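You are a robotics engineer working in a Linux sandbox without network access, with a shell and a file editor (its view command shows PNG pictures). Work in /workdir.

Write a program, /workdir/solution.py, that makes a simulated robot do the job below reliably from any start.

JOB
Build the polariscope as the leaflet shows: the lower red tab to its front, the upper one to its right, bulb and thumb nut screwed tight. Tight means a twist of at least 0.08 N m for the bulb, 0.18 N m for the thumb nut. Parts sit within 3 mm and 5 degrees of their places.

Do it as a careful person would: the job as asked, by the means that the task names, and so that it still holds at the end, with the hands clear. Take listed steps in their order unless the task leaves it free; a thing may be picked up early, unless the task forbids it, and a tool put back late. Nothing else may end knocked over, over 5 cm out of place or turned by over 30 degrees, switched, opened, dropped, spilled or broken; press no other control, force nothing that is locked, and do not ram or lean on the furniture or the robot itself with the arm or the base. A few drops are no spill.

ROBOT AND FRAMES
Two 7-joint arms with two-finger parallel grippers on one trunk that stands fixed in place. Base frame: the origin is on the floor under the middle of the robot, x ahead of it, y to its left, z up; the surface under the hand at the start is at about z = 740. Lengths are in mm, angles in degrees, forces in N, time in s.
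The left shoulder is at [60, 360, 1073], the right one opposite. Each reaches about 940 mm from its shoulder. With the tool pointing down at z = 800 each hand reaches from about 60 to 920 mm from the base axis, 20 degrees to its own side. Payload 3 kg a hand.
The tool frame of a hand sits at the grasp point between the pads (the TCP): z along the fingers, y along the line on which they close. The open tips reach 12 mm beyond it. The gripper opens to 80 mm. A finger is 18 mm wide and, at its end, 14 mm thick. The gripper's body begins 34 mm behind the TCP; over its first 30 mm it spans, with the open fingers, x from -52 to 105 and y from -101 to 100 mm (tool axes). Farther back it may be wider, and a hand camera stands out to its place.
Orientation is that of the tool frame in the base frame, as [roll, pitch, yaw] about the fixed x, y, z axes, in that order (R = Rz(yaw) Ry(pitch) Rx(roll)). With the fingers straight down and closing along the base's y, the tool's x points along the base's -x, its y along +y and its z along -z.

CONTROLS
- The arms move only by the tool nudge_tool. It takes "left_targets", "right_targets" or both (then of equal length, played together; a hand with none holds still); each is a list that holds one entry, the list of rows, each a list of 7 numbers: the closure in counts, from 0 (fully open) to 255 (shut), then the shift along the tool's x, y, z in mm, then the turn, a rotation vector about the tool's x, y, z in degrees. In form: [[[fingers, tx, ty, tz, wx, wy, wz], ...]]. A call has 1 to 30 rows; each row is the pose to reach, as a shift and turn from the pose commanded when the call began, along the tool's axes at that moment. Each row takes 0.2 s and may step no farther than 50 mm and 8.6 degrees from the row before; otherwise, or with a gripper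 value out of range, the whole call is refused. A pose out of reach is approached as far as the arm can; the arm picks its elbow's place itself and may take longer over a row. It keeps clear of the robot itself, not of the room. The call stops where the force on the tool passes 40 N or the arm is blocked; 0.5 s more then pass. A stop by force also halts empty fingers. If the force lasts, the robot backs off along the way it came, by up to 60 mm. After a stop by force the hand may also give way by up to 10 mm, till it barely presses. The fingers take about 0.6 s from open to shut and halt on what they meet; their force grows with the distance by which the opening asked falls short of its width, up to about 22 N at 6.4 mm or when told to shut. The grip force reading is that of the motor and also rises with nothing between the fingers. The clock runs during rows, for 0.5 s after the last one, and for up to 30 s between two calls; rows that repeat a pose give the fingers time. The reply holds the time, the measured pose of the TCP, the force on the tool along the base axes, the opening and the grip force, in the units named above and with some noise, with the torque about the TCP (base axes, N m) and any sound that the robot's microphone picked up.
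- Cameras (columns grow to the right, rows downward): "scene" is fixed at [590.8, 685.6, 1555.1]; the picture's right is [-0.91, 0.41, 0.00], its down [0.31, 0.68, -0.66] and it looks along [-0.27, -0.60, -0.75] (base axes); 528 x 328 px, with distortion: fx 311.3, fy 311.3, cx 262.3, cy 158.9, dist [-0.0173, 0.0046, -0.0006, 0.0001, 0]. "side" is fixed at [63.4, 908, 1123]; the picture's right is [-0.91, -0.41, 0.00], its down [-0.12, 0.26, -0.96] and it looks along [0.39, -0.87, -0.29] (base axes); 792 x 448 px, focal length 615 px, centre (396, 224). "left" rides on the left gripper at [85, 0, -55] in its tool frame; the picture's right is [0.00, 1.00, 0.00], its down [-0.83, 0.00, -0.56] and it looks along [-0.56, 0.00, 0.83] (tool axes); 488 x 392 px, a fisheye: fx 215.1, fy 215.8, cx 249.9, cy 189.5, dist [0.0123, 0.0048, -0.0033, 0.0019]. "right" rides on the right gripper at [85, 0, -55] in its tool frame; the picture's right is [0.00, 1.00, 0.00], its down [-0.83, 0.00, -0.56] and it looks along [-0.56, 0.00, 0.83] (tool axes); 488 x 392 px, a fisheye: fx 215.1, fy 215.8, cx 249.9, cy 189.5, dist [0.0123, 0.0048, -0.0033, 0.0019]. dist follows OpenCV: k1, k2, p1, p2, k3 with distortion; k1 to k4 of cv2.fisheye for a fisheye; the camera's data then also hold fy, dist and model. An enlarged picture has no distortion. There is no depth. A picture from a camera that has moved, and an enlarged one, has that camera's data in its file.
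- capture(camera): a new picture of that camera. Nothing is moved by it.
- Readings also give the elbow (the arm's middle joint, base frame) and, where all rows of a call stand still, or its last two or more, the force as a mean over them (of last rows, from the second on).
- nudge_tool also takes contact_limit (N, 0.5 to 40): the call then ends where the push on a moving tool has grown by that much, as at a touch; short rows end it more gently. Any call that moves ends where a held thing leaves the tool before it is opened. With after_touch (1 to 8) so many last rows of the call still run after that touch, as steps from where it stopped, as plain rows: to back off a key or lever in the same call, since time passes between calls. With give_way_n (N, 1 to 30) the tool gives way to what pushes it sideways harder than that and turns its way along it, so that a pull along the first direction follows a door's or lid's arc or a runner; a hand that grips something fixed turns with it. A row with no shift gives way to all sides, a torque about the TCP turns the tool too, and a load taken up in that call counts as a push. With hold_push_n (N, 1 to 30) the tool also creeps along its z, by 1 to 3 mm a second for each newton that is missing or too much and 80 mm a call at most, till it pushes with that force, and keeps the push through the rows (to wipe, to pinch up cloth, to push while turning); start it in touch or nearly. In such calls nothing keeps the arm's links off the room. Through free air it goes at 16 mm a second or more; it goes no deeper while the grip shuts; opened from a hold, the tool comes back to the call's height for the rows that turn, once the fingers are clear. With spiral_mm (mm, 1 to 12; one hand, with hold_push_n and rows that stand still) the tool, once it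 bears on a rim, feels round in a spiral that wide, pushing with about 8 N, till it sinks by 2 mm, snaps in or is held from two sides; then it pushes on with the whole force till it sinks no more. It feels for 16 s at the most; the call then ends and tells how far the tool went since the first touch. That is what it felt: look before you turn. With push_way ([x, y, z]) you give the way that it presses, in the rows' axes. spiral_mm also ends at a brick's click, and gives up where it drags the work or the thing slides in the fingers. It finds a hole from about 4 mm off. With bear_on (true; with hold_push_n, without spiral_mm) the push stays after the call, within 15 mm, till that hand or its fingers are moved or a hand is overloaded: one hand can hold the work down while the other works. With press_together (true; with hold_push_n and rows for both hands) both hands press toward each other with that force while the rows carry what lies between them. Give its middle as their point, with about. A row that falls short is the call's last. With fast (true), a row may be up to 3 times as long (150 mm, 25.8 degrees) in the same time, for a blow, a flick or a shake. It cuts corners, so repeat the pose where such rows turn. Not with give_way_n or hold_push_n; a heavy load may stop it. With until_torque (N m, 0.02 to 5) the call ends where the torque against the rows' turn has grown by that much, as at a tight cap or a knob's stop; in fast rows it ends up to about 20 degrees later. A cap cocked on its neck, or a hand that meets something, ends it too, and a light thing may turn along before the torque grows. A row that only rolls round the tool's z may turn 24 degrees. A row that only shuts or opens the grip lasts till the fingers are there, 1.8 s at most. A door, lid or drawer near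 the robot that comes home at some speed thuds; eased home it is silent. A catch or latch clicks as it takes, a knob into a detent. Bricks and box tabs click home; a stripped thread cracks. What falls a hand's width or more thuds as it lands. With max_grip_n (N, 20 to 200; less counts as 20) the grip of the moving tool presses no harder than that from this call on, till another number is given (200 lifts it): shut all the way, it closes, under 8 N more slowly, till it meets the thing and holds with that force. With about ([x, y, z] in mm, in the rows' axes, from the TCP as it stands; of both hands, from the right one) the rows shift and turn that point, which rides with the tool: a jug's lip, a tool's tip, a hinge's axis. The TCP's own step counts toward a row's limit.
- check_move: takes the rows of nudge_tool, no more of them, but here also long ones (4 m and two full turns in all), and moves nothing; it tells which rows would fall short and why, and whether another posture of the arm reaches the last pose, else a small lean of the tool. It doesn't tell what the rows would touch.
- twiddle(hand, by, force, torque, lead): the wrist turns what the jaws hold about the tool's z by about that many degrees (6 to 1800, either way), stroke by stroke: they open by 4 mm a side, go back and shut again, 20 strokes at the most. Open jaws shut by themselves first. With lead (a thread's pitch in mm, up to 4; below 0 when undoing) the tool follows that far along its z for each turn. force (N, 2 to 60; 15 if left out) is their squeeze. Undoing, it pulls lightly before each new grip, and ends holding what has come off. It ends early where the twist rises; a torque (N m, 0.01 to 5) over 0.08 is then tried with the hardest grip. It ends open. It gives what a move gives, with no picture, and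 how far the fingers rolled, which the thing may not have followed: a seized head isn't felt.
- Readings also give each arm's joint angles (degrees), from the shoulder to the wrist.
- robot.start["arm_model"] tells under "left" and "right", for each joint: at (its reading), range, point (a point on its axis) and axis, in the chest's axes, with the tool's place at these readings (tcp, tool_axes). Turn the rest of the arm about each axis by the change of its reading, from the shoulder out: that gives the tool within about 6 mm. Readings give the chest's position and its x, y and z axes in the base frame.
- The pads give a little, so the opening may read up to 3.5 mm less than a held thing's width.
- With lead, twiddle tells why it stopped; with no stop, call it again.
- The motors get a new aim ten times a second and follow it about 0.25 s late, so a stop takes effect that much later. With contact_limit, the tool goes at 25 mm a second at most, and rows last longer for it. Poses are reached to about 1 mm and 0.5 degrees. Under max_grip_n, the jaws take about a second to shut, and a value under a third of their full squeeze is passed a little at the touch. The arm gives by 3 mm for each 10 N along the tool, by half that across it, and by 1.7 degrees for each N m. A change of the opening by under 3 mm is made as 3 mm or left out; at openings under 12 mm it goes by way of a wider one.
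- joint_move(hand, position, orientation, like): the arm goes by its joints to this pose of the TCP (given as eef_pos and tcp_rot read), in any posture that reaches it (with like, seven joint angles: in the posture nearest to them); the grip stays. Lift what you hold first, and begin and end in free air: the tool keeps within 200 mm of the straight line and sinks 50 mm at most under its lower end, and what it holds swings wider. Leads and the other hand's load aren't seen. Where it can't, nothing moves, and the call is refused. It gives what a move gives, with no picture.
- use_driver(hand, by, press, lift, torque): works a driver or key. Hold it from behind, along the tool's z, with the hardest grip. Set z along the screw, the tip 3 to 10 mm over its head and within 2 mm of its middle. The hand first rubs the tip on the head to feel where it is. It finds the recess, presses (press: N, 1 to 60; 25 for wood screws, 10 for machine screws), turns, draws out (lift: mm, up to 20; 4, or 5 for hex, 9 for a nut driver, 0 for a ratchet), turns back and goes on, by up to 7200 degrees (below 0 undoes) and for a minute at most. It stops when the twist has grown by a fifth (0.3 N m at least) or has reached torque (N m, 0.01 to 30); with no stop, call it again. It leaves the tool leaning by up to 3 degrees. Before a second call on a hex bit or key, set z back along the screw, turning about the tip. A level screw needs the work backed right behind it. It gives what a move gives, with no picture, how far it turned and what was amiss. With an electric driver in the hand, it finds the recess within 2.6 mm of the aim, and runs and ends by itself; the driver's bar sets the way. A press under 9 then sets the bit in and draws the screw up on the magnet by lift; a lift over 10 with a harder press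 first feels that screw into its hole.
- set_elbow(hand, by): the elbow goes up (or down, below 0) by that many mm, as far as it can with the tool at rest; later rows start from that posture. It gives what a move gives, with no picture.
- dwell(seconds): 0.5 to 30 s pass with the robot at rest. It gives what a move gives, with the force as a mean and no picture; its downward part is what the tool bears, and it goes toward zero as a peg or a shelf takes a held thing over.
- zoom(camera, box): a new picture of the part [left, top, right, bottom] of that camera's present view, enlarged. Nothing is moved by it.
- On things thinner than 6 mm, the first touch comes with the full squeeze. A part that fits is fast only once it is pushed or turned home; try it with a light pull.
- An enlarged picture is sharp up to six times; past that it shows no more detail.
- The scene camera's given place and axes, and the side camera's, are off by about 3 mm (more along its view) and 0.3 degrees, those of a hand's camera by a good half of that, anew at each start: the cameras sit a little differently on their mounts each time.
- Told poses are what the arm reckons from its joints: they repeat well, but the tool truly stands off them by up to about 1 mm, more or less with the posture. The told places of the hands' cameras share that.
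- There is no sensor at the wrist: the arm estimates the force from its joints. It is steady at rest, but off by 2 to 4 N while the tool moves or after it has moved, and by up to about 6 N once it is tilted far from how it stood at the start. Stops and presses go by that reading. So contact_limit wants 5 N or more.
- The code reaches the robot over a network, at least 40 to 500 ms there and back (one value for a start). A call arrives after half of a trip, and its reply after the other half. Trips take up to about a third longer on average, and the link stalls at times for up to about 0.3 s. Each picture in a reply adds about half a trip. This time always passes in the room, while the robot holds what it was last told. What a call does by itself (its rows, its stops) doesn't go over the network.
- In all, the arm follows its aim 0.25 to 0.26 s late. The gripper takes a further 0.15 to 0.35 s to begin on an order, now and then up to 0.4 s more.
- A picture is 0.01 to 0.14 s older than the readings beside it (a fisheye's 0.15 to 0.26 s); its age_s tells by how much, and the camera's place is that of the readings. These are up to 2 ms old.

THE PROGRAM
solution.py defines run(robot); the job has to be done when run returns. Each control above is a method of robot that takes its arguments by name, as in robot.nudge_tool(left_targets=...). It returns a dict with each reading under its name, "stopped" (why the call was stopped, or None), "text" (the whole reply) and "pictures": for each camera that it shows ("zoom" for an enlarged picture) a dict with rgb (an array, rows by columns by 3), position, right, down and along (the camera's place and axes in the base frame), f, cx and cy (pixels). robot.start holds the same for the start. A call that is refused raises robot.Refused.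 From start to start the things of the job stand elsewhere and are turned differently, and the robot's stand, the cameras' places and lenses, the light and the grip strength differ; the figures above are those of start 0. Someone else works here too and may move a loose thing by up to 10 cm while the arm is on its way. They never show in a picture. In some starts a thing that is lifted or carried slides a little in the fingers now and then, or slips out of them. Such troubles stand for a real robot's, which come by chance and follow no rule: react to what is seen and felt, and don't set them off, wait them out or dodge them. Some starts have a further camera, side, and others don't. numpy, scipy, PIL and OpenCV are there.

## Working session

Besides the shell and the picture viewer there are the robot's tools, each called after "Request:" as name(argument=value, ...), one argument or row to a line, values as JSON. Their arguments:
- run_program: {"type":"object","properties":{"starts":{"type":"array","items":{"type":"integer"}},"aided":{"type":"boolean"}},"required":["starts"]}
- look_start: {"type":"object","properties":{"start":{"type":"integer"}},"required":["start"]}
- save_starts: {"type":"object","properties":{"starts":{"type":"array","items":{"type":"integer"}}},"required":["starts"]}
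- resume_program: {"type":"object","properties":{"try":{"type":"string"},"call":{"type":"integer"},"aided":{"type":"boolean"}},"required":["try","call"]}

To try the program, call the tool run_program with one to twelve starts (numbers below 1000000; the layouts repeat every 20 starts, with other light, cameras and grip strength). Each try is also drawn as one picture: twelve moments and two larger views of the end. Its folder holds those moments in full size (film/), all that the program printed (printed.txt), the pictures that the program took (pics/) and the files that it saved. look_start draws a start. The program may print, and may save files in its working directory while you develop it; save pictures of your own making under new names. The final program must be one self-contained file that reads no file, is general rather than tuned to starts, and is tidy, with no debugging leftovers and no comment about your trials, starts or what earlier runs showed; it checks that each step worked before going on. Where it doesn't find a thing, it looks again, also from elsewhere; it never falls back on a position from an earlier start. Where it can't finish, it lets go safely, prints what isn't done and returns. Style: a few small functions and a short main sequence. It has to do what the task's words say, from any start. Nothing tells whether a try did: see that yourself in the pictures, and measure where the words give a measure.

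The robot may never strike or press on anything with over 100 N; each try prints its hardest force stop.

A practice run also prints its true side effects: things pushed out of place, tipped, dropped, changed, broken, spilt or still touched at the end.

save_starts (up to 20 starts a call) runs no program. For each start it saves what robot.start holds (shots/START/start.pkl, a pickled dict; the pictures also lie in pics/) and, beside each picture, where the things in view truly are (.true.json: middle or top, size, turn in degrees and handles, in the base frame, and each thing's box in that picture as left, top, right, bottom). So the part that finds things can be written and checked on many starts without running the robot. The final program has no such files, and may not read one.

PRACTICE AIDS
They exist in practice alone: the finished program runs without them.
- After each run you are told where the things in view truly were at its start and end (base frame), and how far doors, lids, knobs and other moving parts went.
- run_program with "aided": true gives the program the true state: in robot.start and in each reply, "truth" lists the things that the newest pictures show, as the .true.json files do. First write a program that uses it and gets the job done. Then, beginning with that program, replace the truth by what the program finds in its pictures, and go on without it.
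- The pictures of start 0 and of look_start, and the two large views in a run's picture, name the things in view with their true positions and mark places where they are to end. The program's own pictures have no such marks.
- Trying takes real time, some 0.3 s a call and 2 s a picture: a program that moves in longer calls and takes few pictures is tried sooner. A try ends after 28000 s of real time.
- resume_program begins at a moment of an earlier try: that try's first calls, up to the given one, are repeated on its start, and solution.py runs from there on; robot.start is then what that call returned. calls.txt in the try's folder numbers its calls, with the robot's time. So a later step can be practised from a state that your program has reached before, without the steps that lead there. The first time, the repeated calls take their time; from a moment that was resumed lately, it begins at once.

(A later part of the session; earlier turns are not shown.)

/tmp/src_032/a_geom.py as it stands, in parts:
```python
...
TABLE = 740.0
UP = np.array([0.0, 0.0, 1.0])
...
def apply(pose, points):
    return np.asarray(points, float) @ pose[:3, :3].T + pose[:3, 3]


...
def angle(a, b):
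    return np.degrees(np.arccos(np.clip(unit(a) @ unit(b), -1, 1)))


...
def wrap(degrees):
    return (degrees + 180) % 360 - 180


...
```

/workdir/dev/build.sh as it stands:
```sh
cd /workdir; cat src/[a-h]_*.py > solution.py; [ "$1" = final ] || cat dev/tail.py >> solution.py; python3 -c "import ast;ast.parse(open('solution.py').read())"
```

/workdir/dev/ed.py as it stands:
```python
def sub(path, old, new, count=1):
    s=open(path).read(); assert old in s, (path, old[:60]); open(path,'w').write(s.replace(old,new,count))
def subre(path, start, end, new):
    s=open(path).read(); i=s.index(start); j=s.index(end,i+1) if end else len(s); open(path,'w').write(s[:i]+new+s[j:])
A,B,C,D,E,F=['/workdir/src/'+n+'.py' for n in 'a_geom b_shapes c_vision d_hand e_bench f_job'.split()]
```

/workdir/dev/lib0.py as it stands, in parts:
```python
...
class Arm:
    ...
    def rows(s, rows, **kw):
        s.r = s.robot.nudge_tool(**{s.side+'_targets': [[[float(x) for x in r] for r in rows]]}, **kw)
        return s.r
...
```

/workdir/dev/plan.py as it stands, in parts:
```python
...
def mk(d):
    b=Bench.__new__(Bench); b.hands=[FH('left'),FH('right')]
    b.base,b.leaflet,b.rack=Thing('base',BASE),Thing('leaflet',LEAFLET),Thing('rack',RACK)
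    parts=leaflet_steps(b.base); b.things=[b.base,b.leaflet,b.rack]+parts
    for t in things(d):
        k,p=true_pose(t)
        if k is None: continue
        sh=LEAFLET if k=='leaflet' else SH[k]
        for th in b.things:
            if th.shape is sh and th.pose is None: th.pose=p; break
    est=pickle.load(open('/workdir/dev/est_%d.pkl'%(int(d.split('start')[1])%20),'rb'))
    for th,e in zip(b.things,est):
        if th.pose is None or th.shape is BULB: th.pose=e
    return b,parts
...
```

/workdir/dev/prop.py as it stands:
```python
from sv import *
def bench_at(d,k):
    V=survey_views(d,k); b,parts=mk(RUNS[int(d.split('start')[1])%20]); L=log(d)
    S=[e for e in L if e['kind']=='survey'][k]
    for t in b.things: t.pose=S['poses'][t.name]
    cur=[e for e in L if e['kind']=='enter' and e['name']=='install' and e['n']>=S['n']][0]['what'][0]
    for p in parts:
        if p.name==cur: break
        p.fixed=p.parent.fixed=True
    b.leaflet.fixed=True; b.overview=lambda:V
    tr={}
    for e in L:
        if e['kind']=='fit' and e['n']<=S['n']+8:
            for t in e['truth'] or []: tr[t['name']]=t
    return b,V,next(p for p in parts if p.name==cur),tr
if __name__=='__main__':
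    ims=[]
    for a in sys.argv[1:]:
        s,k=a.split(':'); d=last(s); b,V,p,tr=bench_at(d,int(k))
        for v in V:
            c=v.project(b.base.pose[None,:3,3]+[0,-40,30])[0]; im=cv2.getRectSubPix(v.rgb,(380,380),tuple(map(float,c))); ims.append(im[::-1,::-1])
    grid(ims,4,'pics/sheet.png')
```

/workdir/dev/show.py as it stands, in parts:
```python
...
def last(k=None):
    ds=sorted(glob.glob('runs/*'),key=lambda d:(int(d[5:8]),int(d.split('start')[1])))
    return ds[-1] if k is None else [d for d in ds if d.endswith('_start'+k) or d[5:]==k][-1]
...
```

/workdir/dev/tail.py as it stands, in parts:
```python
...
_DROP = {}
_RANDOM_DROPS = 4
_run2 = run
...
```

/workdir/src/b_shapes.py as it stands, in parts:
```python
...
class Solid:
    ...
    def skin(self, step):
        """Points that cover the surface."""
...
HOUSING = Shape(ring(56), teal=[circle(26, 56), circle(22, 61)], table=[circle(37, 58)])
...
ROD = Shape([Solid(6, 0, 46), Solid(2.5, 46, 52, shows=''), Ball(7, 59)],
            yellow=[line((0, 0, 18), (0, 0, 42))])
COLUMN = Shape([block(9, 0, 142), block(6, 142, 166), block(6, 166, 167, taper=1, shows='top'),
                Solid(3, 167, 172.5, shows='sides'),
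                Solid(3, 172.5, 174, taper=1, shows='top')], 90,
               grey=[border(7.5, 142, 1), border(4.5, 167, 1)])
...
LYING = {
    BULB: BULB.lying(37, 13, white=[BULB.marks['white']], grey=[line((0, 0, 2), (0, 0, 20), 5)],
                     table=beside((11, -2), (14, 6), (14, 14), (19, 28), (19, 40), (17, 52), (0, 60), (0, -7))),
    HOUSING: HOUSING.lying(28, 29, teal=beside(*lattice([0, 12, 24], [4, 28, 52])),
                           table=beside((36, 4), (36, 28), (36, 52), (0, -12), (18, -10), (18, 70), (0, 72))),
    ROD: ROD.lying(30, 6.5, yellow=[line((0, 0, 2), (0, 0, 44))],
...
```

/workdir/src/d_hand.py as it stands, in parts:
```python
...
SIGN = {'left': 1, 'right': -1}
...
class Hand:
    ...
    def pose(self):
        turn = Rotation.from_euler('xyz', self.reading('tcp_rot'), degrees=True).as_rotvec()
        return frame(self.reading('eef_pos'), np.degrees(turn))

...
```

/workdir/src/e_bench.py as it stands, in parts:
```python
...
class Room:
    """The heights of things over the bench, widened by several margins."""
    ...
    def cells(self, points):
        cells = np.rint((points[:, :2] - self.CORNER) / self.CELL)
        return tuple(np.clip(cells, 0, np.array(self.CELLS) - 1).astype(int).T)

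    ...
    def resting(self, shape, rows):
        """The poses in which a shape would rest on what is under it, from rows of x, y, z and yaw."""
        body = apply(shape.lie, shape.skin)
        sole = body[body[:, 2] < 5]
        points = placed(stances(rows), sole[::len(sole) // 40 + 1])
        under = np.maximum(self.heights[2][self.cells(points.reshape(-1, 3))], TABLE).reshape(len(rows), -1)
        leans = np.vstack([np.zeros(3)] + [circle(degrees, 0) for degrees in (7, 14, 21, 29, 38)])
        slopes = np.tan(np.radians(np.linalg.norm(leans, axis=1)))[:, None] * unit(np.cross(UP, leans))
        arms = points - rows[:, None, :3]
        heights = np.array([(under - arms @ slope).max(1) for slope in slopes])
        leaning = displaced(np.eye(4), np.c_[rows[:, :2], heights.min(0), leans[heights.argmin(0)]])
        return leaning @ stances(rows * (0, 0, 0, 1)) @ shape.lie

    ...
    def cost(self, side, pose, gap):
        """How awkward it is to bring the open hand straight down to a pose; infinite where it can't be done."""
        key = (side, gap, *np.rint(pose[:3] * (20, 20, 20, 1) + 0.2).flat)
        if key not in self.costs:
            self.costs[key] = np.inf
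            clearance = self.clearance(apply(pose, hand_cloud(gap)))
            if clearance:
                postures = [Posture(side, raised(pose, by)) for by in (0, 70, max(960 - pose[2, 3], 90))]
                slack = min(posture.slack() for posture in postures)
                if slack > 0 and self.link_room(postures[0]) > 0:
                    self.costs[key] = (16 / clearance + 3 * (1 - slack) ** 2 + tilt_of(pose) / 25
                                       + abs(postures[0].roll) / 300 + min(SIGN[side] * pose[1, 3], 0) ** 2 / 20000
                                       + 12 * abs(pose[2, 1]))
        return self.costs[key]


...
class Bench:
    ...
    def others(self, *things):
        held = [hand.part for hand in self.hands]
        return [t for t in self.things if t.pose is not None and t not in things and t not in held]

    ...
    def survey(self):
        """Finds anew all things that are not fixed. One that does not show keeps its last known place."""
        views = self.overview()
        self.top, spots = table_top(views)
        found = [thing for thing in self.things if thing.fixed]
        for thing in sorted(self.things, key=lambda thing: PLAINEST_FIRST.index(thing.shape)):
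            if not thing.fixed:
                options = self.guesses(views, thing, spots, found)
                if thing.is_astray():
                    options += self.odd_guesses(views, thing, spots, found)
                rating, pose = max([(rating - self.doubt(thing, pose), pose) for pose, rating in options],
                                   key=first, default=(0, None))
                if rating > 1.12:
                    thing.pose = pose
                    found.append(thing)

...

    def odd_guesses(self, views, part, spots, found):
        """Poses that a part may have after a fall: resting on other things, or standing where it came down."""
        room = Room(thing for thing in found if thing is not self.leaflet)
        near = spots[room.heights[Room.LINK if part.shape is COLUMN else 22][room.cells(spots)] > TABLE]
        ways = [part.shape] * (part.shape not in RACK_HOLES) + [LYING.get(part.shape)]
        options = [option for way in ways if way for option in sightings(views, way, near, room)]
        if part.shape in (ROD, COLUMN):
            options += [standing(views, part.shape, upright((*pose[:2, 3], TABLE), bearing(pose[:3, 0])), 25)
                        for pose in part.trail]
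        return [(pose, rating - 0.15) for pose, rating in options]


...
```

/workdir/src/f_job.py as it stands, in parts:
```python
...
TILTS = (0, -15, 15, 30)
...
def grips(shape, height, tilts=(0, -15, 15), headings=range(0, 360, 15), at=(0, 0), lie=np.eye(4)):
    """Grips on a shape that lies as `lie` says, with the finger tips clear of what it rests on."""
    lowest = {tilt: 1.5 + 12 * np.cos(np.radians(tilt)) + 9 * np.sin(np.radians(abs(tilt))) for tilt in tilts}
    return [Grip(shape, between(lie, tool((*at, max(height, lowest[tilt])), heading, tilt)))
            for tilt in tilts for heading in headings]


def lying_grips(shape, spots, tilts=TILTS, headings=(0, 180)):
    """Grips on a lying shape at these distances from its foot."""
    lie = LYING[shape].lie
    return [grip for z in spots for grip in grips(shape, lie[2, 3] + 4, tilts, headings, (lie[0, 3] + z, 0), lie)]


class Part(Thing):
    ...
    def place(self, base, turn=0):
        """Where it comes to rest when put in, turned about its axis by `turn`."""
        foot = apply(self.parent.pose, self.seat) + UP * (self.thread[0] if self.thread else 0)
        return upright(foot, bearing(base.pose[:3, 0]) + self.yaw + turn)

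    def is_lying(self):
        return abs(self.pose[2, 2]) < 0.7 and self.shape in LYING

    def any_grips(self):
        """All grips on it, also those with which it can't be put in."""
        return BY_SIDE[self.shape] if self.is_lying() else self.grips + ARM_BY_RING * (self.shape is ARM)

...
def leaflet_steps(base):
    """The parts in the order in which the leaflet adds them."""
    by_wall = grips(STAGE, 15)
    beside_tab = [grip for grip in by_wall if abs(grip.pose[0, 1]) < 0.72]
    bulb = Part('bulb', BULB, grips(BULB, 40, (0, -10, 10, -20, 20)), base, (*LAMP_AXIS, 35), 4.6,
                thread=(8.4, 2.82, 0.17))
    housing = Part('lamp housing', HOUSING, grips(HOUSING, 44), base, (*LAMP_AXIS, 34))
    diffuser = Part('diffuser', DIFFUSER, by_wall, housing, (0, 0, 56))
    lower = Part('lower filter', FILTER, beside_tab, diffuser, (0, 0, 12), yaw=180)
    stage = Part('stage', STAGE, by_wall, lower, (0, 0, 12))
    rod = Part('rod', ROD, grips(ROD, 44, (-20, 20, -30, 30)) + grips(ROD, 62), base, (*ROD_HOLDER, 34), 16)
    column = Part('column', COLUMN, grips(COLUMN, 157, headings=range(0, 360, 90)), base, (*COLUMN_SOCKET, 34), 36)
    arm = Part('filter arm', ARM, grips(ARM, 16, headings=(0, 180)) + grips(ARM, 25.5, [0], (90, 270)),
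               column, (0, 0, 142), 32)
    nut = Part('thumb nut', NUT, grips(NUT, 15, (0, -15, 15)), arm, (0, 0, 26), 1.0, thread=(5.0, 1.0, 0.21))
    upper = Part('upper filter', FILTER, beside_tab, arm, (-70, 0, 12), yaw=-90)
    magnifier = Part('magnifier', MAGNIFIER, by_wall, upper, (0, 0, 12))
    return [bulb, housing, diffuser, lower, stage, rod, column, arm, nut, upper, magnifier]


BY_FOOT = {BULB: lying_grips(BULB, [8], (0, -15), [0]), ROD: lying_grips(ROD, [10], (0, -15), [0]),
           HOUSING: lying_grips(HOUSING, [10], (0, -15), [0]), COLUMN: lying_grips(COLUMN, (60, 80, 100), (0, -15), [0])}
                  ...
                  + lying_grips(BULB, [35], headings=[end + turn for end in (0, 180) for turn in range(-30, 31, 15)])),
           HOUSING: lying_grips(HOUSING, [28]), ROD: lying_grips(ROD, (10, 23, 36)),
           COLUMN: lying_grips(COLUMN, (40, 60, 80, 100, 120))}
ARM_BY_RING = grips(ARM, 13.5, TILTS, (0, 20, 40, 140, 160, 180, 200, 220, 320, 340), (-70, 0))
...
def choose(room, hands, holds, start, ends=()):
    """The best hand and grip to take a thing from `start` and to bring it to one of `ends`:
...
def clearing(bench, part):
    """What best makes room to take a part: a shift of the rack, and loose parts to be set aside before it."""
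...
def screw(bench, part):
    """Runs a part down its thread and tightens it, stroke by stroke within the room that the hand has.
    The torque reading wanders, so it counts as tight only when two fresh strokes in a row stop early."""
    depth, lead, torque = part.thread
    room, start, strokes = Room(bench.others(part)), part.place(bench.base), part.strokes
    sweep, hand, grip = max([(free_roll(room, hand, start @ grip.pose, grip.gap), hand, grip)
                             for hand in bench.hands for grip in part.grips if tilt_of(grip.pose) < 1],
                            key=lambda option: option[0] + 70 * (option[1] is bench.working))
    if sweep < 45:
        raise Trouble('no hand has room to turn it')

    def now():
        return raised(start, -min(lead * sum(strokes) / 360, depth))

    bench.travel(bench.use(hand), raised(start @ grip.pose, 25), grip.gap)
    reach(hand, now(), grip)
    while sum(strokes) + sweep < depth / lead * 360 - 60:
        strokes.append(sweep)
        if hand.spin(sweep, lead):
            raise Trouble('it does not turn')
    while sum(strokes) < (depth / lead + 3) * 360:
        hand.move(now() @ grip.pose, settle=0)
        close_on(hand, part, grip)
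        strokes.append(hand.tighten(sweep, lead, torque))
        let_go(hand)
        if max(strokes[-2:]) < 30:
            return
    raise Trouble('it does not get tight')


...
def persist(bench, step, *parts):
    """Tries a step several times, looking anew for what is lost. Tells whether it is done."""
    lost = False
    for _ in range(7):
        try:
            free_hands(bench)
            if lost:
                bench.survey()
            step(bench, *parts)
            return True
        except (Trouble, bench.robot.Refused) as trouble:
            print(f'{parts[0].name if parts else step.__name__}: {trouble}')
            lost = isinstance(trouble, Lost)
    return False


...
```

View /workdir/pics/sheet.png

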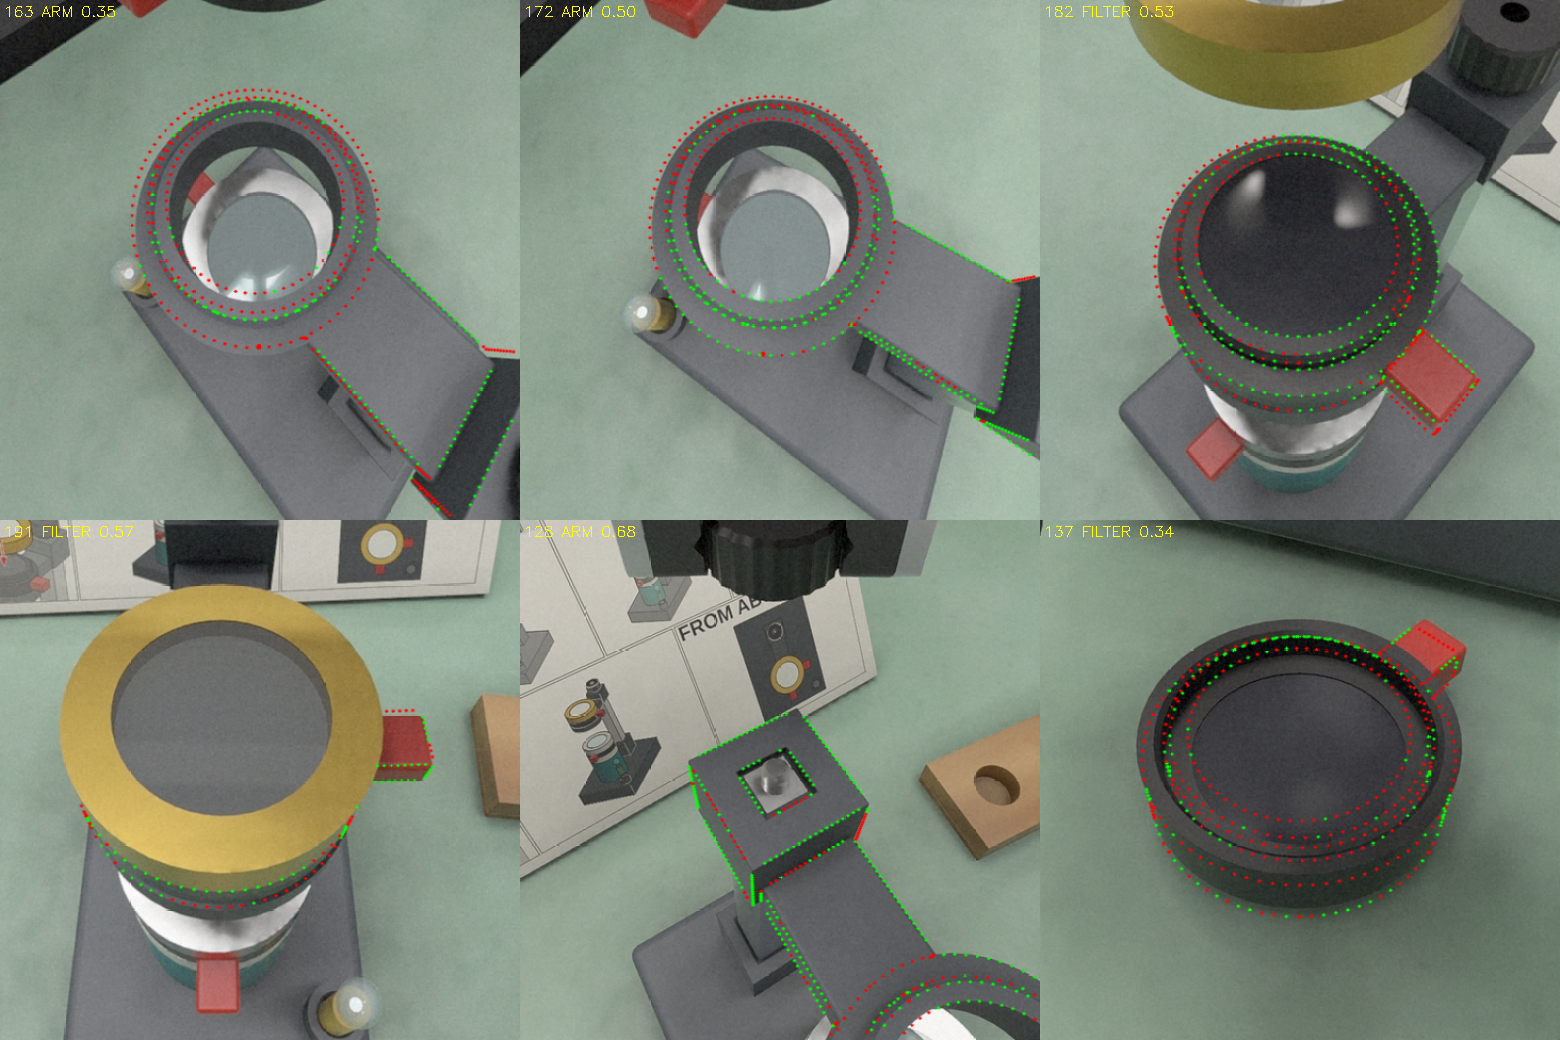

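```bash
cd /workdir && python3 dev/show.py c 55 309 338 | cut -c1-170; python3 - <<'EOF'
import sys; sys.path.insert(0,'dev')
from show import *
for d in ['runs/034_start55','runs/034_start52']+sorted(glob.glob('runs/031*'))+['runs/033_start48','runs/033_start51']:
    L=log(d); tr={}
    for e in L:
        if e['kind']=='fit':
            for t in e['truth'] or []: tr[t['name']]=t
    print(d[5:],[(n,tr[n]['centre'][2],tr[n]['tilt'],tr[n].get('foot_top_z')) for n in ('thumb nut','filter arm')], [round(float(e['support']),2) for e in L if e['kind']=='fit' and e['shape']=='ARM'][-3:])
L=log('runs/034_start55')
for e in L:
    if e['kind']=='call' and e['reply']['stopped'] and 'force' in e['reply']['stopped'] and 'contact' not in str(e['args'].keys()): print(e['n'],e['reply']['stopped'],{k:v for k,v in e['args'].items() if 'targets' not in k})
EOF
grep -n -i "force" runs/034_start55/calls.txt | head -5
```

```text
runs/034_start55
  f133 #309 NUT s0.84 d[ 0.5 -0.3  4.5] r[ 0.2 -0.  -0. ] err[ 0.2 -0.  -1.1]
   #310 l 6  [513.0, 19.6, 981.4] F [-3.4, -1.2, 1.7] Tz 0.05 o 24.8 
   #311 l 5 {'contact_limit': 8.0} [512.2, 19.4, 966.6] F [-2.4, 0.0, 2.5] Tz 0.1 o 24.8 
   #312 l 5 {'contact_limit': 8.0} [513.0, 19.8, 963.0] F [-1.4, -0.2, 8.1] Tz 0.0 o 24.8 
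   #313 l 2  [513.1, 19.9, 963.0] F [-1.4, -0.7, 3.0] Tz 0.01 o 24.8 
   #314 l 2  [512.5, 19.6, 962.9] F [-1.5, -0.6, 2.6] Tz 0.03 o 39.7 
#314 t789 screw thumb nut
   #315 l 1  [513.0, 19.7, 990.1] F [-2.7, -0.6, 0.6] Tz -0.02 o 39.7 
   #316 l 9  [512.3, 19.9, 986.3] F [-1.7, -0.7, 1.6] Tz 0.02 o 39.7 
   #317 l 10 {'contact_limit': 8.0} [512.7, 19.6, 960.4] F [-2.1, -1.0, 1.5] Tz 0.11 o 39.7 
   #318 l 18  [513.0, 19.4, 960.2] F [-1.4, -2.0, 1.0] Tz 0.05 o 40.5 
   #319 l 18  [513.2, 20.0, 959.9] F [-1.6, -0.5, 1.5] Tz -0.02 o 41.2 
   #320 l 18  [512.9, 19.2, 959.5] F [-1.8, -0.8, 1.0] Tz 0.06 o 40.5 
   #321 l 18  [513.0, 19.2, 958.4] F [-2.9, -1.0, 0.9] Tz 0.04 o 41.2 
   #322 l 18  [513.1, 19.6, 958.2] F [-0.8, -1.4, 1.8] Tz -0.03 o 40.5 
   #323 l 18  [513.1, 19.5, 957.7] F [-2.6, -1.3, 1.9] Tz 0.08 o 41.2 
   #324 l 18  [513.1, 19.2, 957.4] F [-1.6, -1.2, 0.7] Tz -0.07 o 40.7 
   #325 l 18  [512.8, 19.3, 956.7] F [-1.0, -0.1, 0.6] Tz 0.03 o 41.2 
   #326 l 18  [513.1, 19.4, 956.7] F [-1.6, 0.0, 1.2] Tz 0.11 o 40.7 
   #327 l 18  [513.4, 19.8, 955.7] F [-1.8, -0.3, 2.6] Tz 0.05 o 41.2 
   #328 l 1  [512.1, 19.3, 957.1] F [-1.0, -0.4, 2.3] Tz -0.13 o 41.2 
   #329 l 2  [512.1, 19.3, 957.1] F [-1.1, -0.4, 2.4] Tz -0.12 o 24.6 
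   #330 l 24 {'until_torque': 0.21} [512.3, 19.8, 957.0] F [-2.5, -0.3, 1.4] Tz -0.09 o 24.6 stopped in row 6 (left hand): the torque grew by the amount asked; the
   #331 l 2  [512.2, 19.8, 957.0] F [-2.7, -0.3, 1.5] Tz -0.08 o 39.7 
   #332 l 5  [513.0, 19.0, 956.6] F [-1.2, -0.8, 2.6] Tz -0.09 o 39.7 
   #333 l 2  [512.9, 19.0, 956.6] F [-1.3, -0.8, 2.6] Tz -0.08 o 24.8 
   #334 l 24 {'until_torque': 0.21} [512.9, 19.2, 956.5] F [-1.9, -0.3, 1.0] Tz -0.18 o 24.8 stopped in row 3 (left hand): the torque grew by the amount asked; the
   #335 l 2  [512.9, 19.1, 956.5] F [-1.9, -0.4, 0.9] Tz -0.16 o 39.7 
   #336 l 7  [542.3, 13.2, 1011.3] F [-1.5, -1.6, 1.2] Tz 0.11 o 39.7 
  f136 #337 NUT s0.68 d[ 0.3 -0.3  0.9] r[-1.7  0.   0. ] err[ 0.2 -1.1 -0.6]
#337 t860 install upper filter
   #338 l 17  [458.4, 143.4, 809.8] F [-0.9, -0.9, 1.0] Tz 0.06 o 72.7 
034_start55 [('thumb nut', 951.0, 1, [943.0, 959.0]), ('filter arm', 928.0, 2, [913.0, 943.0])] [0.68, 0.35, 0.5]
034_start52 [('thumb nut', 950.0, 1, [942.0, 958.0]), ('filter arm', 928.0, 1, [915.0, 942.0])] [0.81, 0.72, 0.73]
031_start1 [('thumb nut', 950.0, 1, [942.0, 958.0]), ('filter arm', 928.0, 1, [915.0, 942.0])] [0.87, 0.73, 0.68]
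031_start20 [('thumb nut', 950.0, 1, [942.0, 958.0]), ('filter arm', 928.0, 1, [915.0, 942.0])] [0.78, 0.64, 0.75]
031_start22 [('thumb nut', 950.0, 1, [942.0, 958.0]), ('filter arm', 928.0, 1, [915.0, 942.0])] [0.79, 0.71, 0.7]
031_start26 [('thumb nut', 950.0, 1, [942.0, 958.0]), ('filter arm', 928.0, 1, [915.0, 942.0])] [0.76, 0.73, 0.74]
031_start27 [('thumb nut', 950.0, 1, [942.0, 958.0]), ('filter arm', 928.0, 1, [915.0, 942.0])] [0.8, 0.69, 0.74]
031_start30 [('thumb nut', 950.0, 1, [942.0, 958.0]), ('filter arm', 928.0, 1, [915.0, 942.0])] [0.77, 0.71, 0.77]
031_start37 [('thumb nut', 950.0, 1, [942.0, 958.0]), ('filter arm', 928.0, 1, [915.0, 942.0])] [0.84, 0.72, 0.68]
031_start39 [('thumb nut', 950.0, 1, [942.0, 958.0]), ('filter arm', 928.0, 1, [915.0, 942.0])] [0.83, 0.71, 0.74]
033_start48 [('thumb nut', 950.0, 1, [942.0, 958.0]), ('filter arm', 928.0, 1, [915.0, 942.0])] [0.8, 0.68, 0.78]
033_start51 [('thumb nut', 950.0, 1, [942.0, 958.0]), ('filter arm', 928.0, 1, [914.0, 942.0])] [0.72, 0.74, 0.64]
```

```bash
cd /workdir && python3 - <<'EOF'
import sys; sys.path.insert(0,'dev')
from show import *
for s in ('55','52'):
  L=log(last(s)); seen=set()
  for e in L:
    if e['kind']=='fit' and e['n']>240:
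        for t in e['truth'] or []:
            if t['name'] in('filter arm','thumb nut','square column'):
                k=(t['name'],tuple(t['centre']),t['tilt'],tuple(t['foot_top_z']))
                if k not in seen and t['centre'][2]>800: seen.add(k); print(s,e['n'],k,t['yaw'])
print(t)
L=log(last('55'))
print([ (e['n'],e['reply']['stopped']) for e in L if e['kind']=='call' and e['reply'].get('stopped') and 'torque' not in e['reply']['stopped']])
EOF
python3 dev/show.py c 55 270 282 | cut -c1-170; python3 dev/show.py c 52 0 500 | grep -A22 "screw thumb" | grep " 18 \|until" | cut -c1-150
```

```text
55 244 ('square column', (515.0, 20.0, 861.0), 0, (774.0, 948.0)) -90.0
55 273 ('filter arm', (502.0, -26.0, 955.0), 1, (941.0, 968.0)) -90.0
55 281 ('square column', (514.0, 20.0, 861.0), 1, (774.0, 948.0)) -90.0
55 281 ('filter arm', (471.0, 19.0, 928.0), 2, (913.0, 943.0)) -90.0
55 308 ('thumb nut', (541.0, 4.0, 979.0), 0, (971.0, 987.0)) -76.0
55 337 ('filter arm', (471.0, 19.0, 928.0), 2, (914.0, 943.0)) -90.0
55 337 ('thumb nut', (513.0, 20.0, 951.0), 1, (943.0, 959.0)) 32.0
55 417 ('filter arm', (470.0, 19.0, 928.0), 2, (913.0, 943.0)) -90.0
52 244 ('square column', (588.0, -90.0, 833.0), 0, (746.0, 920.0)) -94.0
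52 253 ('square column', (674.0, 20.0, 886.0), 0, (799.0, 973.0)) -91.0
52 260 ('square column', (614.0, 20.0, 861.0), 0, (774.0, 948.0)) -91.0
52 272 ('filter arm', (601.0, -24.0, 956.0), 0, (942.0, 969.0)) -91.0
52 280 ('square column', (613.0, 20.0, 861.0), 1, (774.0, 948.0)) -91.0
52 280 ('filter arm', (570.0, 21.0, 928.0), 2, (913.0, 943.0)) -91.0
52 290 ('thumb nut', (639.0, 34.0, 979.0), 0, (971.0, 987.0)) 126.0
52 332 ('filter arm', (571.0, 20.0, 929.0), 0, (915.0, 942.0)) -90.0
52 332 ('thumb nut', (613.0, 20.0, 950.0), 0, (942.0, 958.0)) -64.0
52 389 ('filter arm', (570.0, 20.0, 929.0), 1, (915.0, 942.0)) -90.0
52 389 ('thumb nut', (612.0, 20.0, 950.0), 1, (942.0, 958.0)) -64.0
52 416 ('filter arm', (570.0, 20.0, 928.0), 1, (915.0, 942.0)) -90.0
{'name': 'leaflet', 'centre': [849.0, 85.0, 873.0], 'size': [420.0, 193.0, 265.0], 'yaw': -84.0, 'tilt': 0, 'foot_top_z': [740.0, 1005.0]}
[(103, "stopped in row 7 (left hand): the force on the tool changed by as much as was asked; the commanded pose now lies on the row's line, as far along as the tool got"), (120, "stopped in row 7 (left hand): the force on the tool changed by as much as was asked; the commanded pose now lies on the row's line, as far along as the tool got"), (155, "stopped in row 5 (left hand): the force on the tool changed by as much as was asked; the commanded pose now lies on the row's line, as far along as the tool got"), (250, 'stopped in row 13 (left hand): the force on the tool passed its limit at 40 N (the readings are from after the stop); the commanded pose is now the measured one')]
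runs/034_start55
   #270 l 2  [443.4, 155.3, 775.1] F [-1.1, -1.3, 1.7] Tz 0.1 o 27.9 
   #271 l 5  [443.2, 155.9, 799.3] F [-0.9, 0.4, -1.1] Tz 0.02 o 27.9 
   #272 l 17  [544.9, -26.6, 957.0] F [-1.7, 0.6, 1.1] Tz 0.19 o 27.9 
  f110 #273 COLUMN s0.90 d[ 0.8  0.1 -0.1] r[-0.  -0.1  0.1] err[-0.3 -0.7 -0.1]
  f115 #274 ARM s0.89 d[-0.9 -0.   5.5] r[ 0.   0.3 -0.2] err[-0.6 -0.5 -0.5]
   #275 l 7  [515.6, 19.3, 981.9] F [-2.5, -1.8, -1.4] Tz 0.11 o 27.9 
   #276 l 5 {'contact_limit': 8.0} [514.6, 19.7, 967.0] F [-1.9, -1.5, -0.1] Tz -0.01 o 27.9 
   #277 l 20 {'contact_limit': 8.0} [515.8, 19.0, 931.3] F [-1.9, -1.2, 5.3] Tz -0.01 o 27.9 
   #278 l 2  [515.8, 19.0, 931.3] F [-1.6, -1.6, 1.4] Tz 0.0 o 27.9 
   #279 l 2  [515.8, 19.0, 931.3] F [-1.5, -1.7, 1.1] Tz 0.0 o 43.0 
   #280 l 8  [544.9, 18.6, 986.0] F [-2.6, -1.1, 1.8] Tz 0.01 o 43.0 
  f118 #281 ARM s0.85 d[-1.5  0.4  0.1] r[ 0.  -1.5 -0.1] err[0.  0.4 2. ]
#281 t708 install thumb nut
   #282 l 22  [293.7, -122.0, 808.9] F [-1.7, 0.4, 1.6] Tz 0.02 o 39.9 
   #299 r 18  [612.8, 20.3, 961.7] F [-0.2, 1.2, 1.1] Tz 0.0 o 41.2 
   #300 r 18  [612.3, 20.5, 960.8] F [-0.6, 1.0, 0.9] Tz -0.01 o 41.2 
   #301 r 18  [611.9, 21.0, 960.7] F [-1.0, 0.8, 0.1] Tz -0.08 o 41.2 
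   #302 r 18  [612.3, 20.8, 960.0] F [0.5, 0.7, 0.5] Tz 0.02 o 41.2 
   #303 r 18  [612.1, 20.4, 959.3] F [-1.0, -0.7, 0.2] Tz -0.05 o 41.0 
   #304 r 18  [612.0, 21.1, 959.3] F [-0.1, 0.2, -0.6] Tz -0.06 o 41.2 
   #305 r 18  [612.6, 20.9, 958.8] F [0.7, 0.1, 0.0] Tz -0.07 o 41.0 
   #306 r 18  [612.5, 20.7, 958.3] F [-0.6, -0.4, 0.0] Tz -0.11 o 41.4 
   #307 r 18  [612.2, 20.8, 957.2] F [-0.7, -0.4, 1.1] Tz 0.08 o 41.0 
   #308 r 18  [612.5, 20.3, 957.1] F [-0.9, 1.2, 1.2] Tz -0.03 o 41.4 
   #311 r 24 {'until_torque': 0.21} [612.3, 21.3, 956.7] F [1.3, -0.6, -0.2] Tz 0.14 o 24.8 
   #316 r 24 {'until_torque': 0.21} [612.4, 21.0, 956.6] F [1.4, 0.6, -0.9] Tz 0.04 o 25.2 
```

```bash
cd /workdir && cat > dev/strokes.py <<'EOF'
from show import *
for d in sorted(sum([glob.glob('runs/%s*'%a) for a in sys.argv[2:]],[])):
    try: L=log(d)
    except Exception: continue
    on=False; out=[]; tot=0; prev={}; tr=None
    for e in L:
        if e['kind']=='enter' and e['name']=='screw': on=sys.argv[1] in e['what'][0]
        if e['kind']=='enter' and e['name']=='check' and on: on=None
        if e['kind']=='fit' and on is None:
            on=False; T={t['name']:t for t in e['truth'] or []}
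            tr=[(T[n]['centre'][2],T[n]['tilt'],T[n]['yaw']) for n in ('thumb nut','filter arm') if n in T] if 'nut' in sys.argv[1] else [(T['bulb']['centre'][2],T['bulb']['yaw'])] if T else ''
            tr=str(tr)+' dz%.1f'%(e['after'][2,3]-740)
        if e['kind']=='call' and e['name']=='nudge_tool':
            s='left' if 'left_targets' in e['args'] else 'right'; r=e['reply']; rows=e['args'][s+'_targets'][0]
            if on and 'until_torque' in e['args']:
                a=wrap(prev[s][0]-r[s+'_tcp_rot'][2])%360; a=a-360*(a>300); tot+=a; out.append('%d%s'%(a,'!' if r['stopped'] else ''))
            elif on and rows[0][0]==255 and len(rows)>6: tot+=max(x[6] for x in rows); pre=tot
            prev[s]=(r[s+'_tcp_rot'][2],r[s+'_ft_torque'][2])
    if out: print(d[5:],s[0] if 0 else '','%d +'%pre,' '.join(out),'=%d'%tot,tr)
EOF
python3 dev/strokes.py nut 024 025 028 031 033 034
```

```text
024_start11  1650 + 165 58! 109! 5! 5! =1994 [(950.0, 0, -66.0), (929.0, 0, -89.0)] dz201.6
024_start12  1650 + 132! 165 37! 6! 10! =2001 [(950.0, 0, -71.0), (929.0, 0, -89.0)] dz202.2
024_start2  1650 + 32! 164 148! 2! 4! =2001 [(950.0, 0, 26.0), (929.0, 0, -89.0)] dz201.8
024_start4  1650 + 165 12! 164! 6! 10! =2008 [(950.0, 0, -146.0), (929.0, 0, -90.0)] dz201.3
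024_start6  1650 + 164 164! 20! 3! =2003 [(950.0, 0, -26.0), (929.0, 0, -89.0)] dz201.6
024_start7  1650 + 65! 164 110! 24! 26! =2041 [(950.0, 1, -160.0), (929.0, 1, -90.0)] dz200.5
024_start8  1650 + 165 68! 131! 3! 11! =2030 [(950.0, 0, -101.0), (929.0, 0, -90.0)] dz201.6
024_start9  1650 + 165 164! 4! 1! =1986 [(950.0, 1, 35.0), (929.0, 1, -90.0)] dz202.0
025_start15  1650 + 165 163! 3! 7! =1989 [(950.0, 0, 98.0), (929.0, 0, -89.0)] dz202.5
025_start16  1650 + 23! 130! 46! 21! 36! 75! 2! 2! =1988 [(950.0, 0, 63.0), (929.0, 0, -89.0)] dz201.6
025_start18  1650 + 165 22! 28! =1866 [(950.0, 1, -145.0), (928.0, 2, -90.0)] dz202.0
025_start19  1650 + 64! 165 6! 93! 3! 12! =1995 [(950.0, 0, 78.0), (929.0, 0, -89.0)] dz201.7
025_start9  1650 + 159! 164 14! 3! =1991 [(950.0, 0, 44.0), (929.0, 0, -90.0)] dz201.2
028_start13  1650 + 43! 153! 157! 9! 5! =2019 [(950.0, 0, 158.0), (929.0, 0, -89.0)] dz201.7
028_start14  1650 + 165 165 4! 4! =1988 [(950.0, 1, 70.0), (929.0, 1, -90.0)] dz201.1
028_start16  1650 + 165 16! 27! =1859 [(950.0, 0, -163.0), (928.0, 1, -90.0)] dz201.3
028_start19  1650 + 165 164 11! 2! =1992 [(950.0, 0, 81.0), (929.0, 0, -90.0)] dz202.1
028_start3  1650 + 164 161! 3! 21! =2002 [(950.0, 0, 143.0), (929.0, 0, -89.0)] dz201.6
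028_start4  1650 + 162! 165 14! 7! =1999 [(950.0, 0, -144.0), (929.0, 0, -90.0)] dz201.3
028_start5  1650 + 165 9! 165 4! 8! =2002 [(950.0, 0, -164.0), (929.0, 0, -89.0)] dz202.3
031_start1  1650 + 74! 164 112! 2! 3! =2007 [(950.0, 0, 57.0), (929.0, 0, -89.0)] dz201.9
031_start20  1650 + 93! 104! 127! 5! 4! =1985 [(950.0, 0, -138.0), (929.0, 0, -89.0)] dz202.7
031_start22  1650 + 164 164 11! 3! =1993 [(950.0, 0, 27.0), (929.0, 0, -89.0)] dz202.2
031_start26  1650 + 165 164 18! 12! =2010 [(950.0, 1, -26.0), (929.0, 1, -90.0)] dz201.6
031_start27  1650 + 165 164 17! 2! =1999 [(950.0, 0, -153.0), (929.0, 0, -89.0)] dz201.5
031_start30  1650 + 30! 164 39! 91! 14! 4! =1995 [(950.0, 0, 163.0), (929.0, 0, -89.0)] dz201.3
031_start37  1650 + 165 165 15! 17! =2013 [(950.0, 1, 165.0), (929.0, 1, -90.0)] dz201.4
031_start39  1650 + 165 164! 11! 3! =1994 [(950.0, 0, 82.0), (929.0, 0, -90.0)] dz201.2
033_start42  1650 + 164 23! 143! 5! 13! =2001 [(950.0, 0, 45.0), (929.0, 0, -90.0)] dz201.3
033_start48  1650 + 165 164 6! 2! =1988 [(950.0, 0, -95.0), (929.0, 0, -90.0)] dz201.4
033_start51  1650 + 100! 165 16! 6! =1939 [(950.0, 1, -71.0), (929.0, 1, -90.0)] dz202.0
034_start52  1650 + 165 164 30! 8! 4! =2023 [(950.0, 0, -64.0), (929.0, 0, -90.0)] dz202.7
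034_start55  1650 + 30! 11! =1691 [(951.0, 1, 32.0), (928.0, 2, -90.0)] dz202.4
```

```bash
cd /workdir && python3 dev/strokes.py bulb 024 025 028 031 033 034 | cut -c1-110
```

```text
024_start11  990 + 89! 2! 4! =1086 [(801.0, 24.0)] dz34.3
024_start12  990 + 45 37! 4! 5! =1082 [(801.0, -57.0)] dz35.6
024_start2  990 + 36! 6! 25! =1058 [(801.0, -37.0)] dz34.8
024_start4  990 + 91! 2! 6! =1091 [(801.0, -11.0)] dz34.4
024_start6  959 + 87! 32! 2! 6! =1088 [(801.0, 155.0)] dz34.4
024_start7  990 + 88! 3! 3! =1085 [(801.0, -174.0)] dz34.0
024_start8  990 + 46! 38! 4! 6! =1085 [(801.0, 23.0)] dz34.5
024_start9  959 + 14! 105! 2! 4! =1087 [(801.0, -10.0)] dz35.0
025_start15  990 + 82! 3! 4! =1080 [(801.0, -2.0)] dz35.6
025_start16  990 + 82! 3! 4! =1080 [(801.0, -32.0)] dz33.3
025_start18  990 + 20! 55! 11! 3! =1081 [(801.0, -30.0)] dz34.7
025_start19  990 + 86! 2! 4! =1083 [(801.0, -35.0)] dz34.5
025_start4  990 + 28! 56! 6! 4! =1085 [(801.0, -12.0)] dz34.5
025_start9  959 + 109! 10! 4! =1083 [(801.0, -12.0)] dz35.1
028_start13  990 + 87! 2! 7! =1087 [(801.0, -39.0)] dz34.7
028_start14  990 + 76! 13! 6! =1085 [(801.0, -52.0)] dz34.9
028_start16  990 + 88! 6! 4! =1089 [(801.0, -32.0)] dz33.5
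028_start19  990 + 73! 13! 4! =1082 [(801.0, 19.0)] dz34.9
028_start3  990 + 7! 86! 4! 2! =1090 [(801.0, -41.0)] dz34.4
028_start4  899 + 39! 20! 112! 7! 6! =1085 [(801.0, -12.0)] dz34.3
028_start5  990 + 84! 5! 2! =1082 [(801.0, -47.0)] dz34.4
031_start1  990 + 16! 72! 9! 3! =1091 [(801.0, -32.0)] dz34.4
031_start20  990 + 31! 55! 1! 4! =1082 [(801.0, 2.0)] dz35.8
031_start22  990 + 73! 10! 4! =1078 [(801.0, -49.0)] dz34.9
031_start26  899 + 141! 37! 6! 2! =1088 [(801.0, 4.0)] dz34.7
031_start27  990 + 94! 3! 4! =1092 [(801.0, -10.0)] dz34.7
031_start30  990 + 83! 6! 3! =1082 [(801.0, 79.0)] dz34.5
031_start37  990 + 23! 63! 1! 5! =1084 [(801.0, -11.0)] dz34.7
031_start39  990 + 87! 4! 6! =1087 [(801.0, -34.0)] dz34.5
033_start42  990 + 35! 54! 1! 1! =1083 [(801.0, -50.0)] dz34.7
033_start43  990 + 16! 32! 40! 3! 7! =1090 [(801.0, -122.0)] dz34.9
033_start46  899 + 150 19! 3! =1072 [(801.0, 8.0)] dz34.5
033_start47  990 + 24! 6! =1020 [(801.0, -122.0)] dz34.8
033_start48  990 + 46! 23! 18! =1078 [(801.0, -31.0)] dz34.2
033_start51  990 + 87! 2! 10! =1090 [(801.0, -48.0)] dz34.5
034_start42  990 + 77! 5! 6! =1080 [(801.0, -51.0)] dz34.8
034_start43  990 + 83! 3! 6! =1082 [(801.0, 116.0)] dz35.0
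034_start46  899 + 8! 149 13! 7! =1080 [(801.0, 5.0)] dz34.5
034_start47  990 + 15! 70! 2! 4! =1082 [(801.0, -176.0)] dz34.4
034_start52  959 + 24! 106! 2! 5! =1099 [(801.0, 19.0)] dz34.8
034_start55  990 + 90! 4! 7! =1092 [(801.0, 90.0)] dz34.1
034_start57  990 + 76! 12! 3! =1082 [(801.0, -11.0)] dz34.7
034_start58  990 + 91! 6! 2! =1089 [(801.0, 58.0)] dz34.0
```

```bash
cd /workdir && cat > /tmp/e5.py <<'EOF'
import sys; sys.path.insert(0,'/workdir/dev')
from ed import *
sub(F,'''    The torque reading wanders, so it counts as tight only when two fresh strokes in a row stop early."""
    depth, lead, torque = part.thread
    room, start, strokes = Room(bench.others(part)), part.place(bench.base), part.strokes
''','''    The torque reading wanders, so one stop proves little: the part counts as tight when two fresh
    strokes in a row stop early at the thread's end, or six before it."""
    depth, lead, torque = part.thread
    room, start, strokes, end = Room(bench.others(part)), part.place(bench.base), part.strokes, depth / lead * 360
''')
sub(F,"    while sum(strokes) + sweep < depth / lead * 360 - 60:","    while sum(strokes) + sweep < end - 60:")
sub(F,"    while sum(strokes) < (depth / lead + 3) * 360:","    while sum(strokes) < end + 1000:")
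sub(F,"        if max(strokes[-2:]) < 30:\n","        if max(strokes[-2 if sum(strokes) > end + 5 else -6:]) < 30:\n")
sub(F,"thread=(5.0, 1.0, 0.21)","thread=(5.5, 1.0, 0.21)")
sub(F,"           HOUSING: lying_grips(HOUSING, [28]), ROD: lying_grips(ROD, (10, 23, 36)),\n           COLUMN:",
      "           HOUSING: lying_grips(HOUSING, [28]) + grips(HOUSING, 55, TILTS, (90, 270), (2.7, 0), LYING[HOUSING].lie),\n           ROD: lying_grips(ROD, (10, 23, 36)),\n           COLUMN:")
sub(E,"""        under = np.maximum(self.heights[2][self.cells(points.reshape(-1, 3))], TABLE).reshape(len(rows), -1)
""","""        under = np.clip(self.heights[2][self.cells(points.reshape(-1, 3))], TABLE, TABLE + 34).reshape(len(rows), -1)
""")
sub(E,'''        """The poses in which a shape would rest on what is under it, from rows of x, y, z and yaw."""''','''        """The poses in which a shape would rest on the low things under it, from rows of x, y, z and yaw."""''')
sub(E,"    def odd_guesses(self, views, part, spots, found):","    def odd_guesses(self, views, part, spots):")
sub(E,"self.odd_guesses(views, thing, spots, found)","self.odd_guesses(views, thing, spots)")
sub(E,"        room = Room(thing for thing in found if thing is not self.leaflet)\n","        room = Room(self.others(part, self.leaflet))\n")
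sub(E,"            if clearance:\n","            if clearance and SIGN[side] * pose[1, 3] > -230:\n")
sub(F,"    for _ in range(7):\n","    for _ in range(9):\n")
EOF
python3 /tmp/e5.py; cat > /tmp/t6.py <<'EOF'
import sys; sys.path.insert(0,'/workdir/dev')
from prop import *
for a in sys.argv[1:]:
    s,k=a.split(':'); d=last(s); b,V,p,tr=bench_at(d,int(k)); L=log(d); b.drawn=np.zeros(3)
    S=[e for e in L if e['kind']=='survey']
    old=[e['poses'][p.name] for e in S if e['poses'][p.name] is not None][0]
    p.trail=[old]; p.pose=None
    t0=time.time(); b.survey(); q=p.pose
    print(a,p.name,'%.0fs'%(time.time()-t0),None if q is None else (apply(q,p.shape.skin.mean(0)).round().tolist(),round(angle(q[:3,2],UP))))
    if q is None: continue
    r=Room(b.others(p)); 
    if p.is_lying(): print('   foot',choose(r,b.hands,BY_FOOT[p.shape],q)[0],end='')
    c=choose(r,b.hands,p.any_grips(),q); sh,gone=clearing(b,p); print('   any',c[0],c[1] and c[1].side,c[2] and (c[2].width,c[2].pose[:3,3]),'clearing',sh.round(),[t.name for t in gone])
EOF
python3 /tmp/t6.py 42:-1 43:-1 46:2 46:3 46:4 58:-1 58:-2 58:-3
```

```text
42:-1 lamp housing 24s ([628.0, 23.0, 769.0], 90)
   foot 4.177444681910923   any 0.8546792349677501 left (np.float64(61.6), array([-26. ,   0. ,  30.7])) clearing [0. 0. 0.] []
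43:-1 rod 13s ([516.0, -300.0, 759.0], 67)
   foot inf   any 5.337769682721079 right (np.float64(11.879393923932039), array([-8.92,  0.  , 10.  ])) clearing [0. 0. 0.] []
46:2 lamp housing 23s ([633.0, 224.0, 764.0], 104)
   foot 7.193616954449917   any 4.706705614454673 left (np.float64(61.6), array([-26. ,   0. ,  30.7])) clearing [0. 0. 0.] []
46:3 lamp housing 27s ([632.0, 207.0, 770.0], 107)
   foot 1.6349440574599392   any 1.5297304599025288 left (np.float64(57.999999999998), array([-4.,  0., 28.])) clearing [0. 0. 0.] []
46:4 lamp housing 28s ([632.0, 207.0, 770.0], 108)
   foot 3.162171921951968   any 3.0197591176562195 left (np.float64(57.999999999998), array([-4.,  0., 28.])) clearing [0. 0. 0.] []
58:-1 column 14s ([545.0, -136.0, 833.0], 0)
   any 0.8091890880947109 right (np.float64(12.0), array([  0.,   0., 157.])) clearing [0. 0. 0.] []
58:-2 column 13s ([540.0, -22.0, 782.0], 90)
   foot 3.9729646846285256   any 2.6737810912345346 right (np.float64(18.0), array([-4.5,  0. , 40. ])) clearing [0. 0. 0.] []
58:-3 column 14s ([542.0, -28.0, 774.0], 92)
   foot inf   any 6.0389958840042075 right (np.float64(18.000000000000004), array([ -4.5,   0. , 120. ])) clearing [0. 0. 0.] []
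```

```bash
cd /workdir && sed -i 's/^_RANDOM_DROPS = 4/_RANDOM_DROPS = 0/' dev/tail.py && sh dev/build.sh && cp -r src /tmp/src_035
```

```text
(no output)
```

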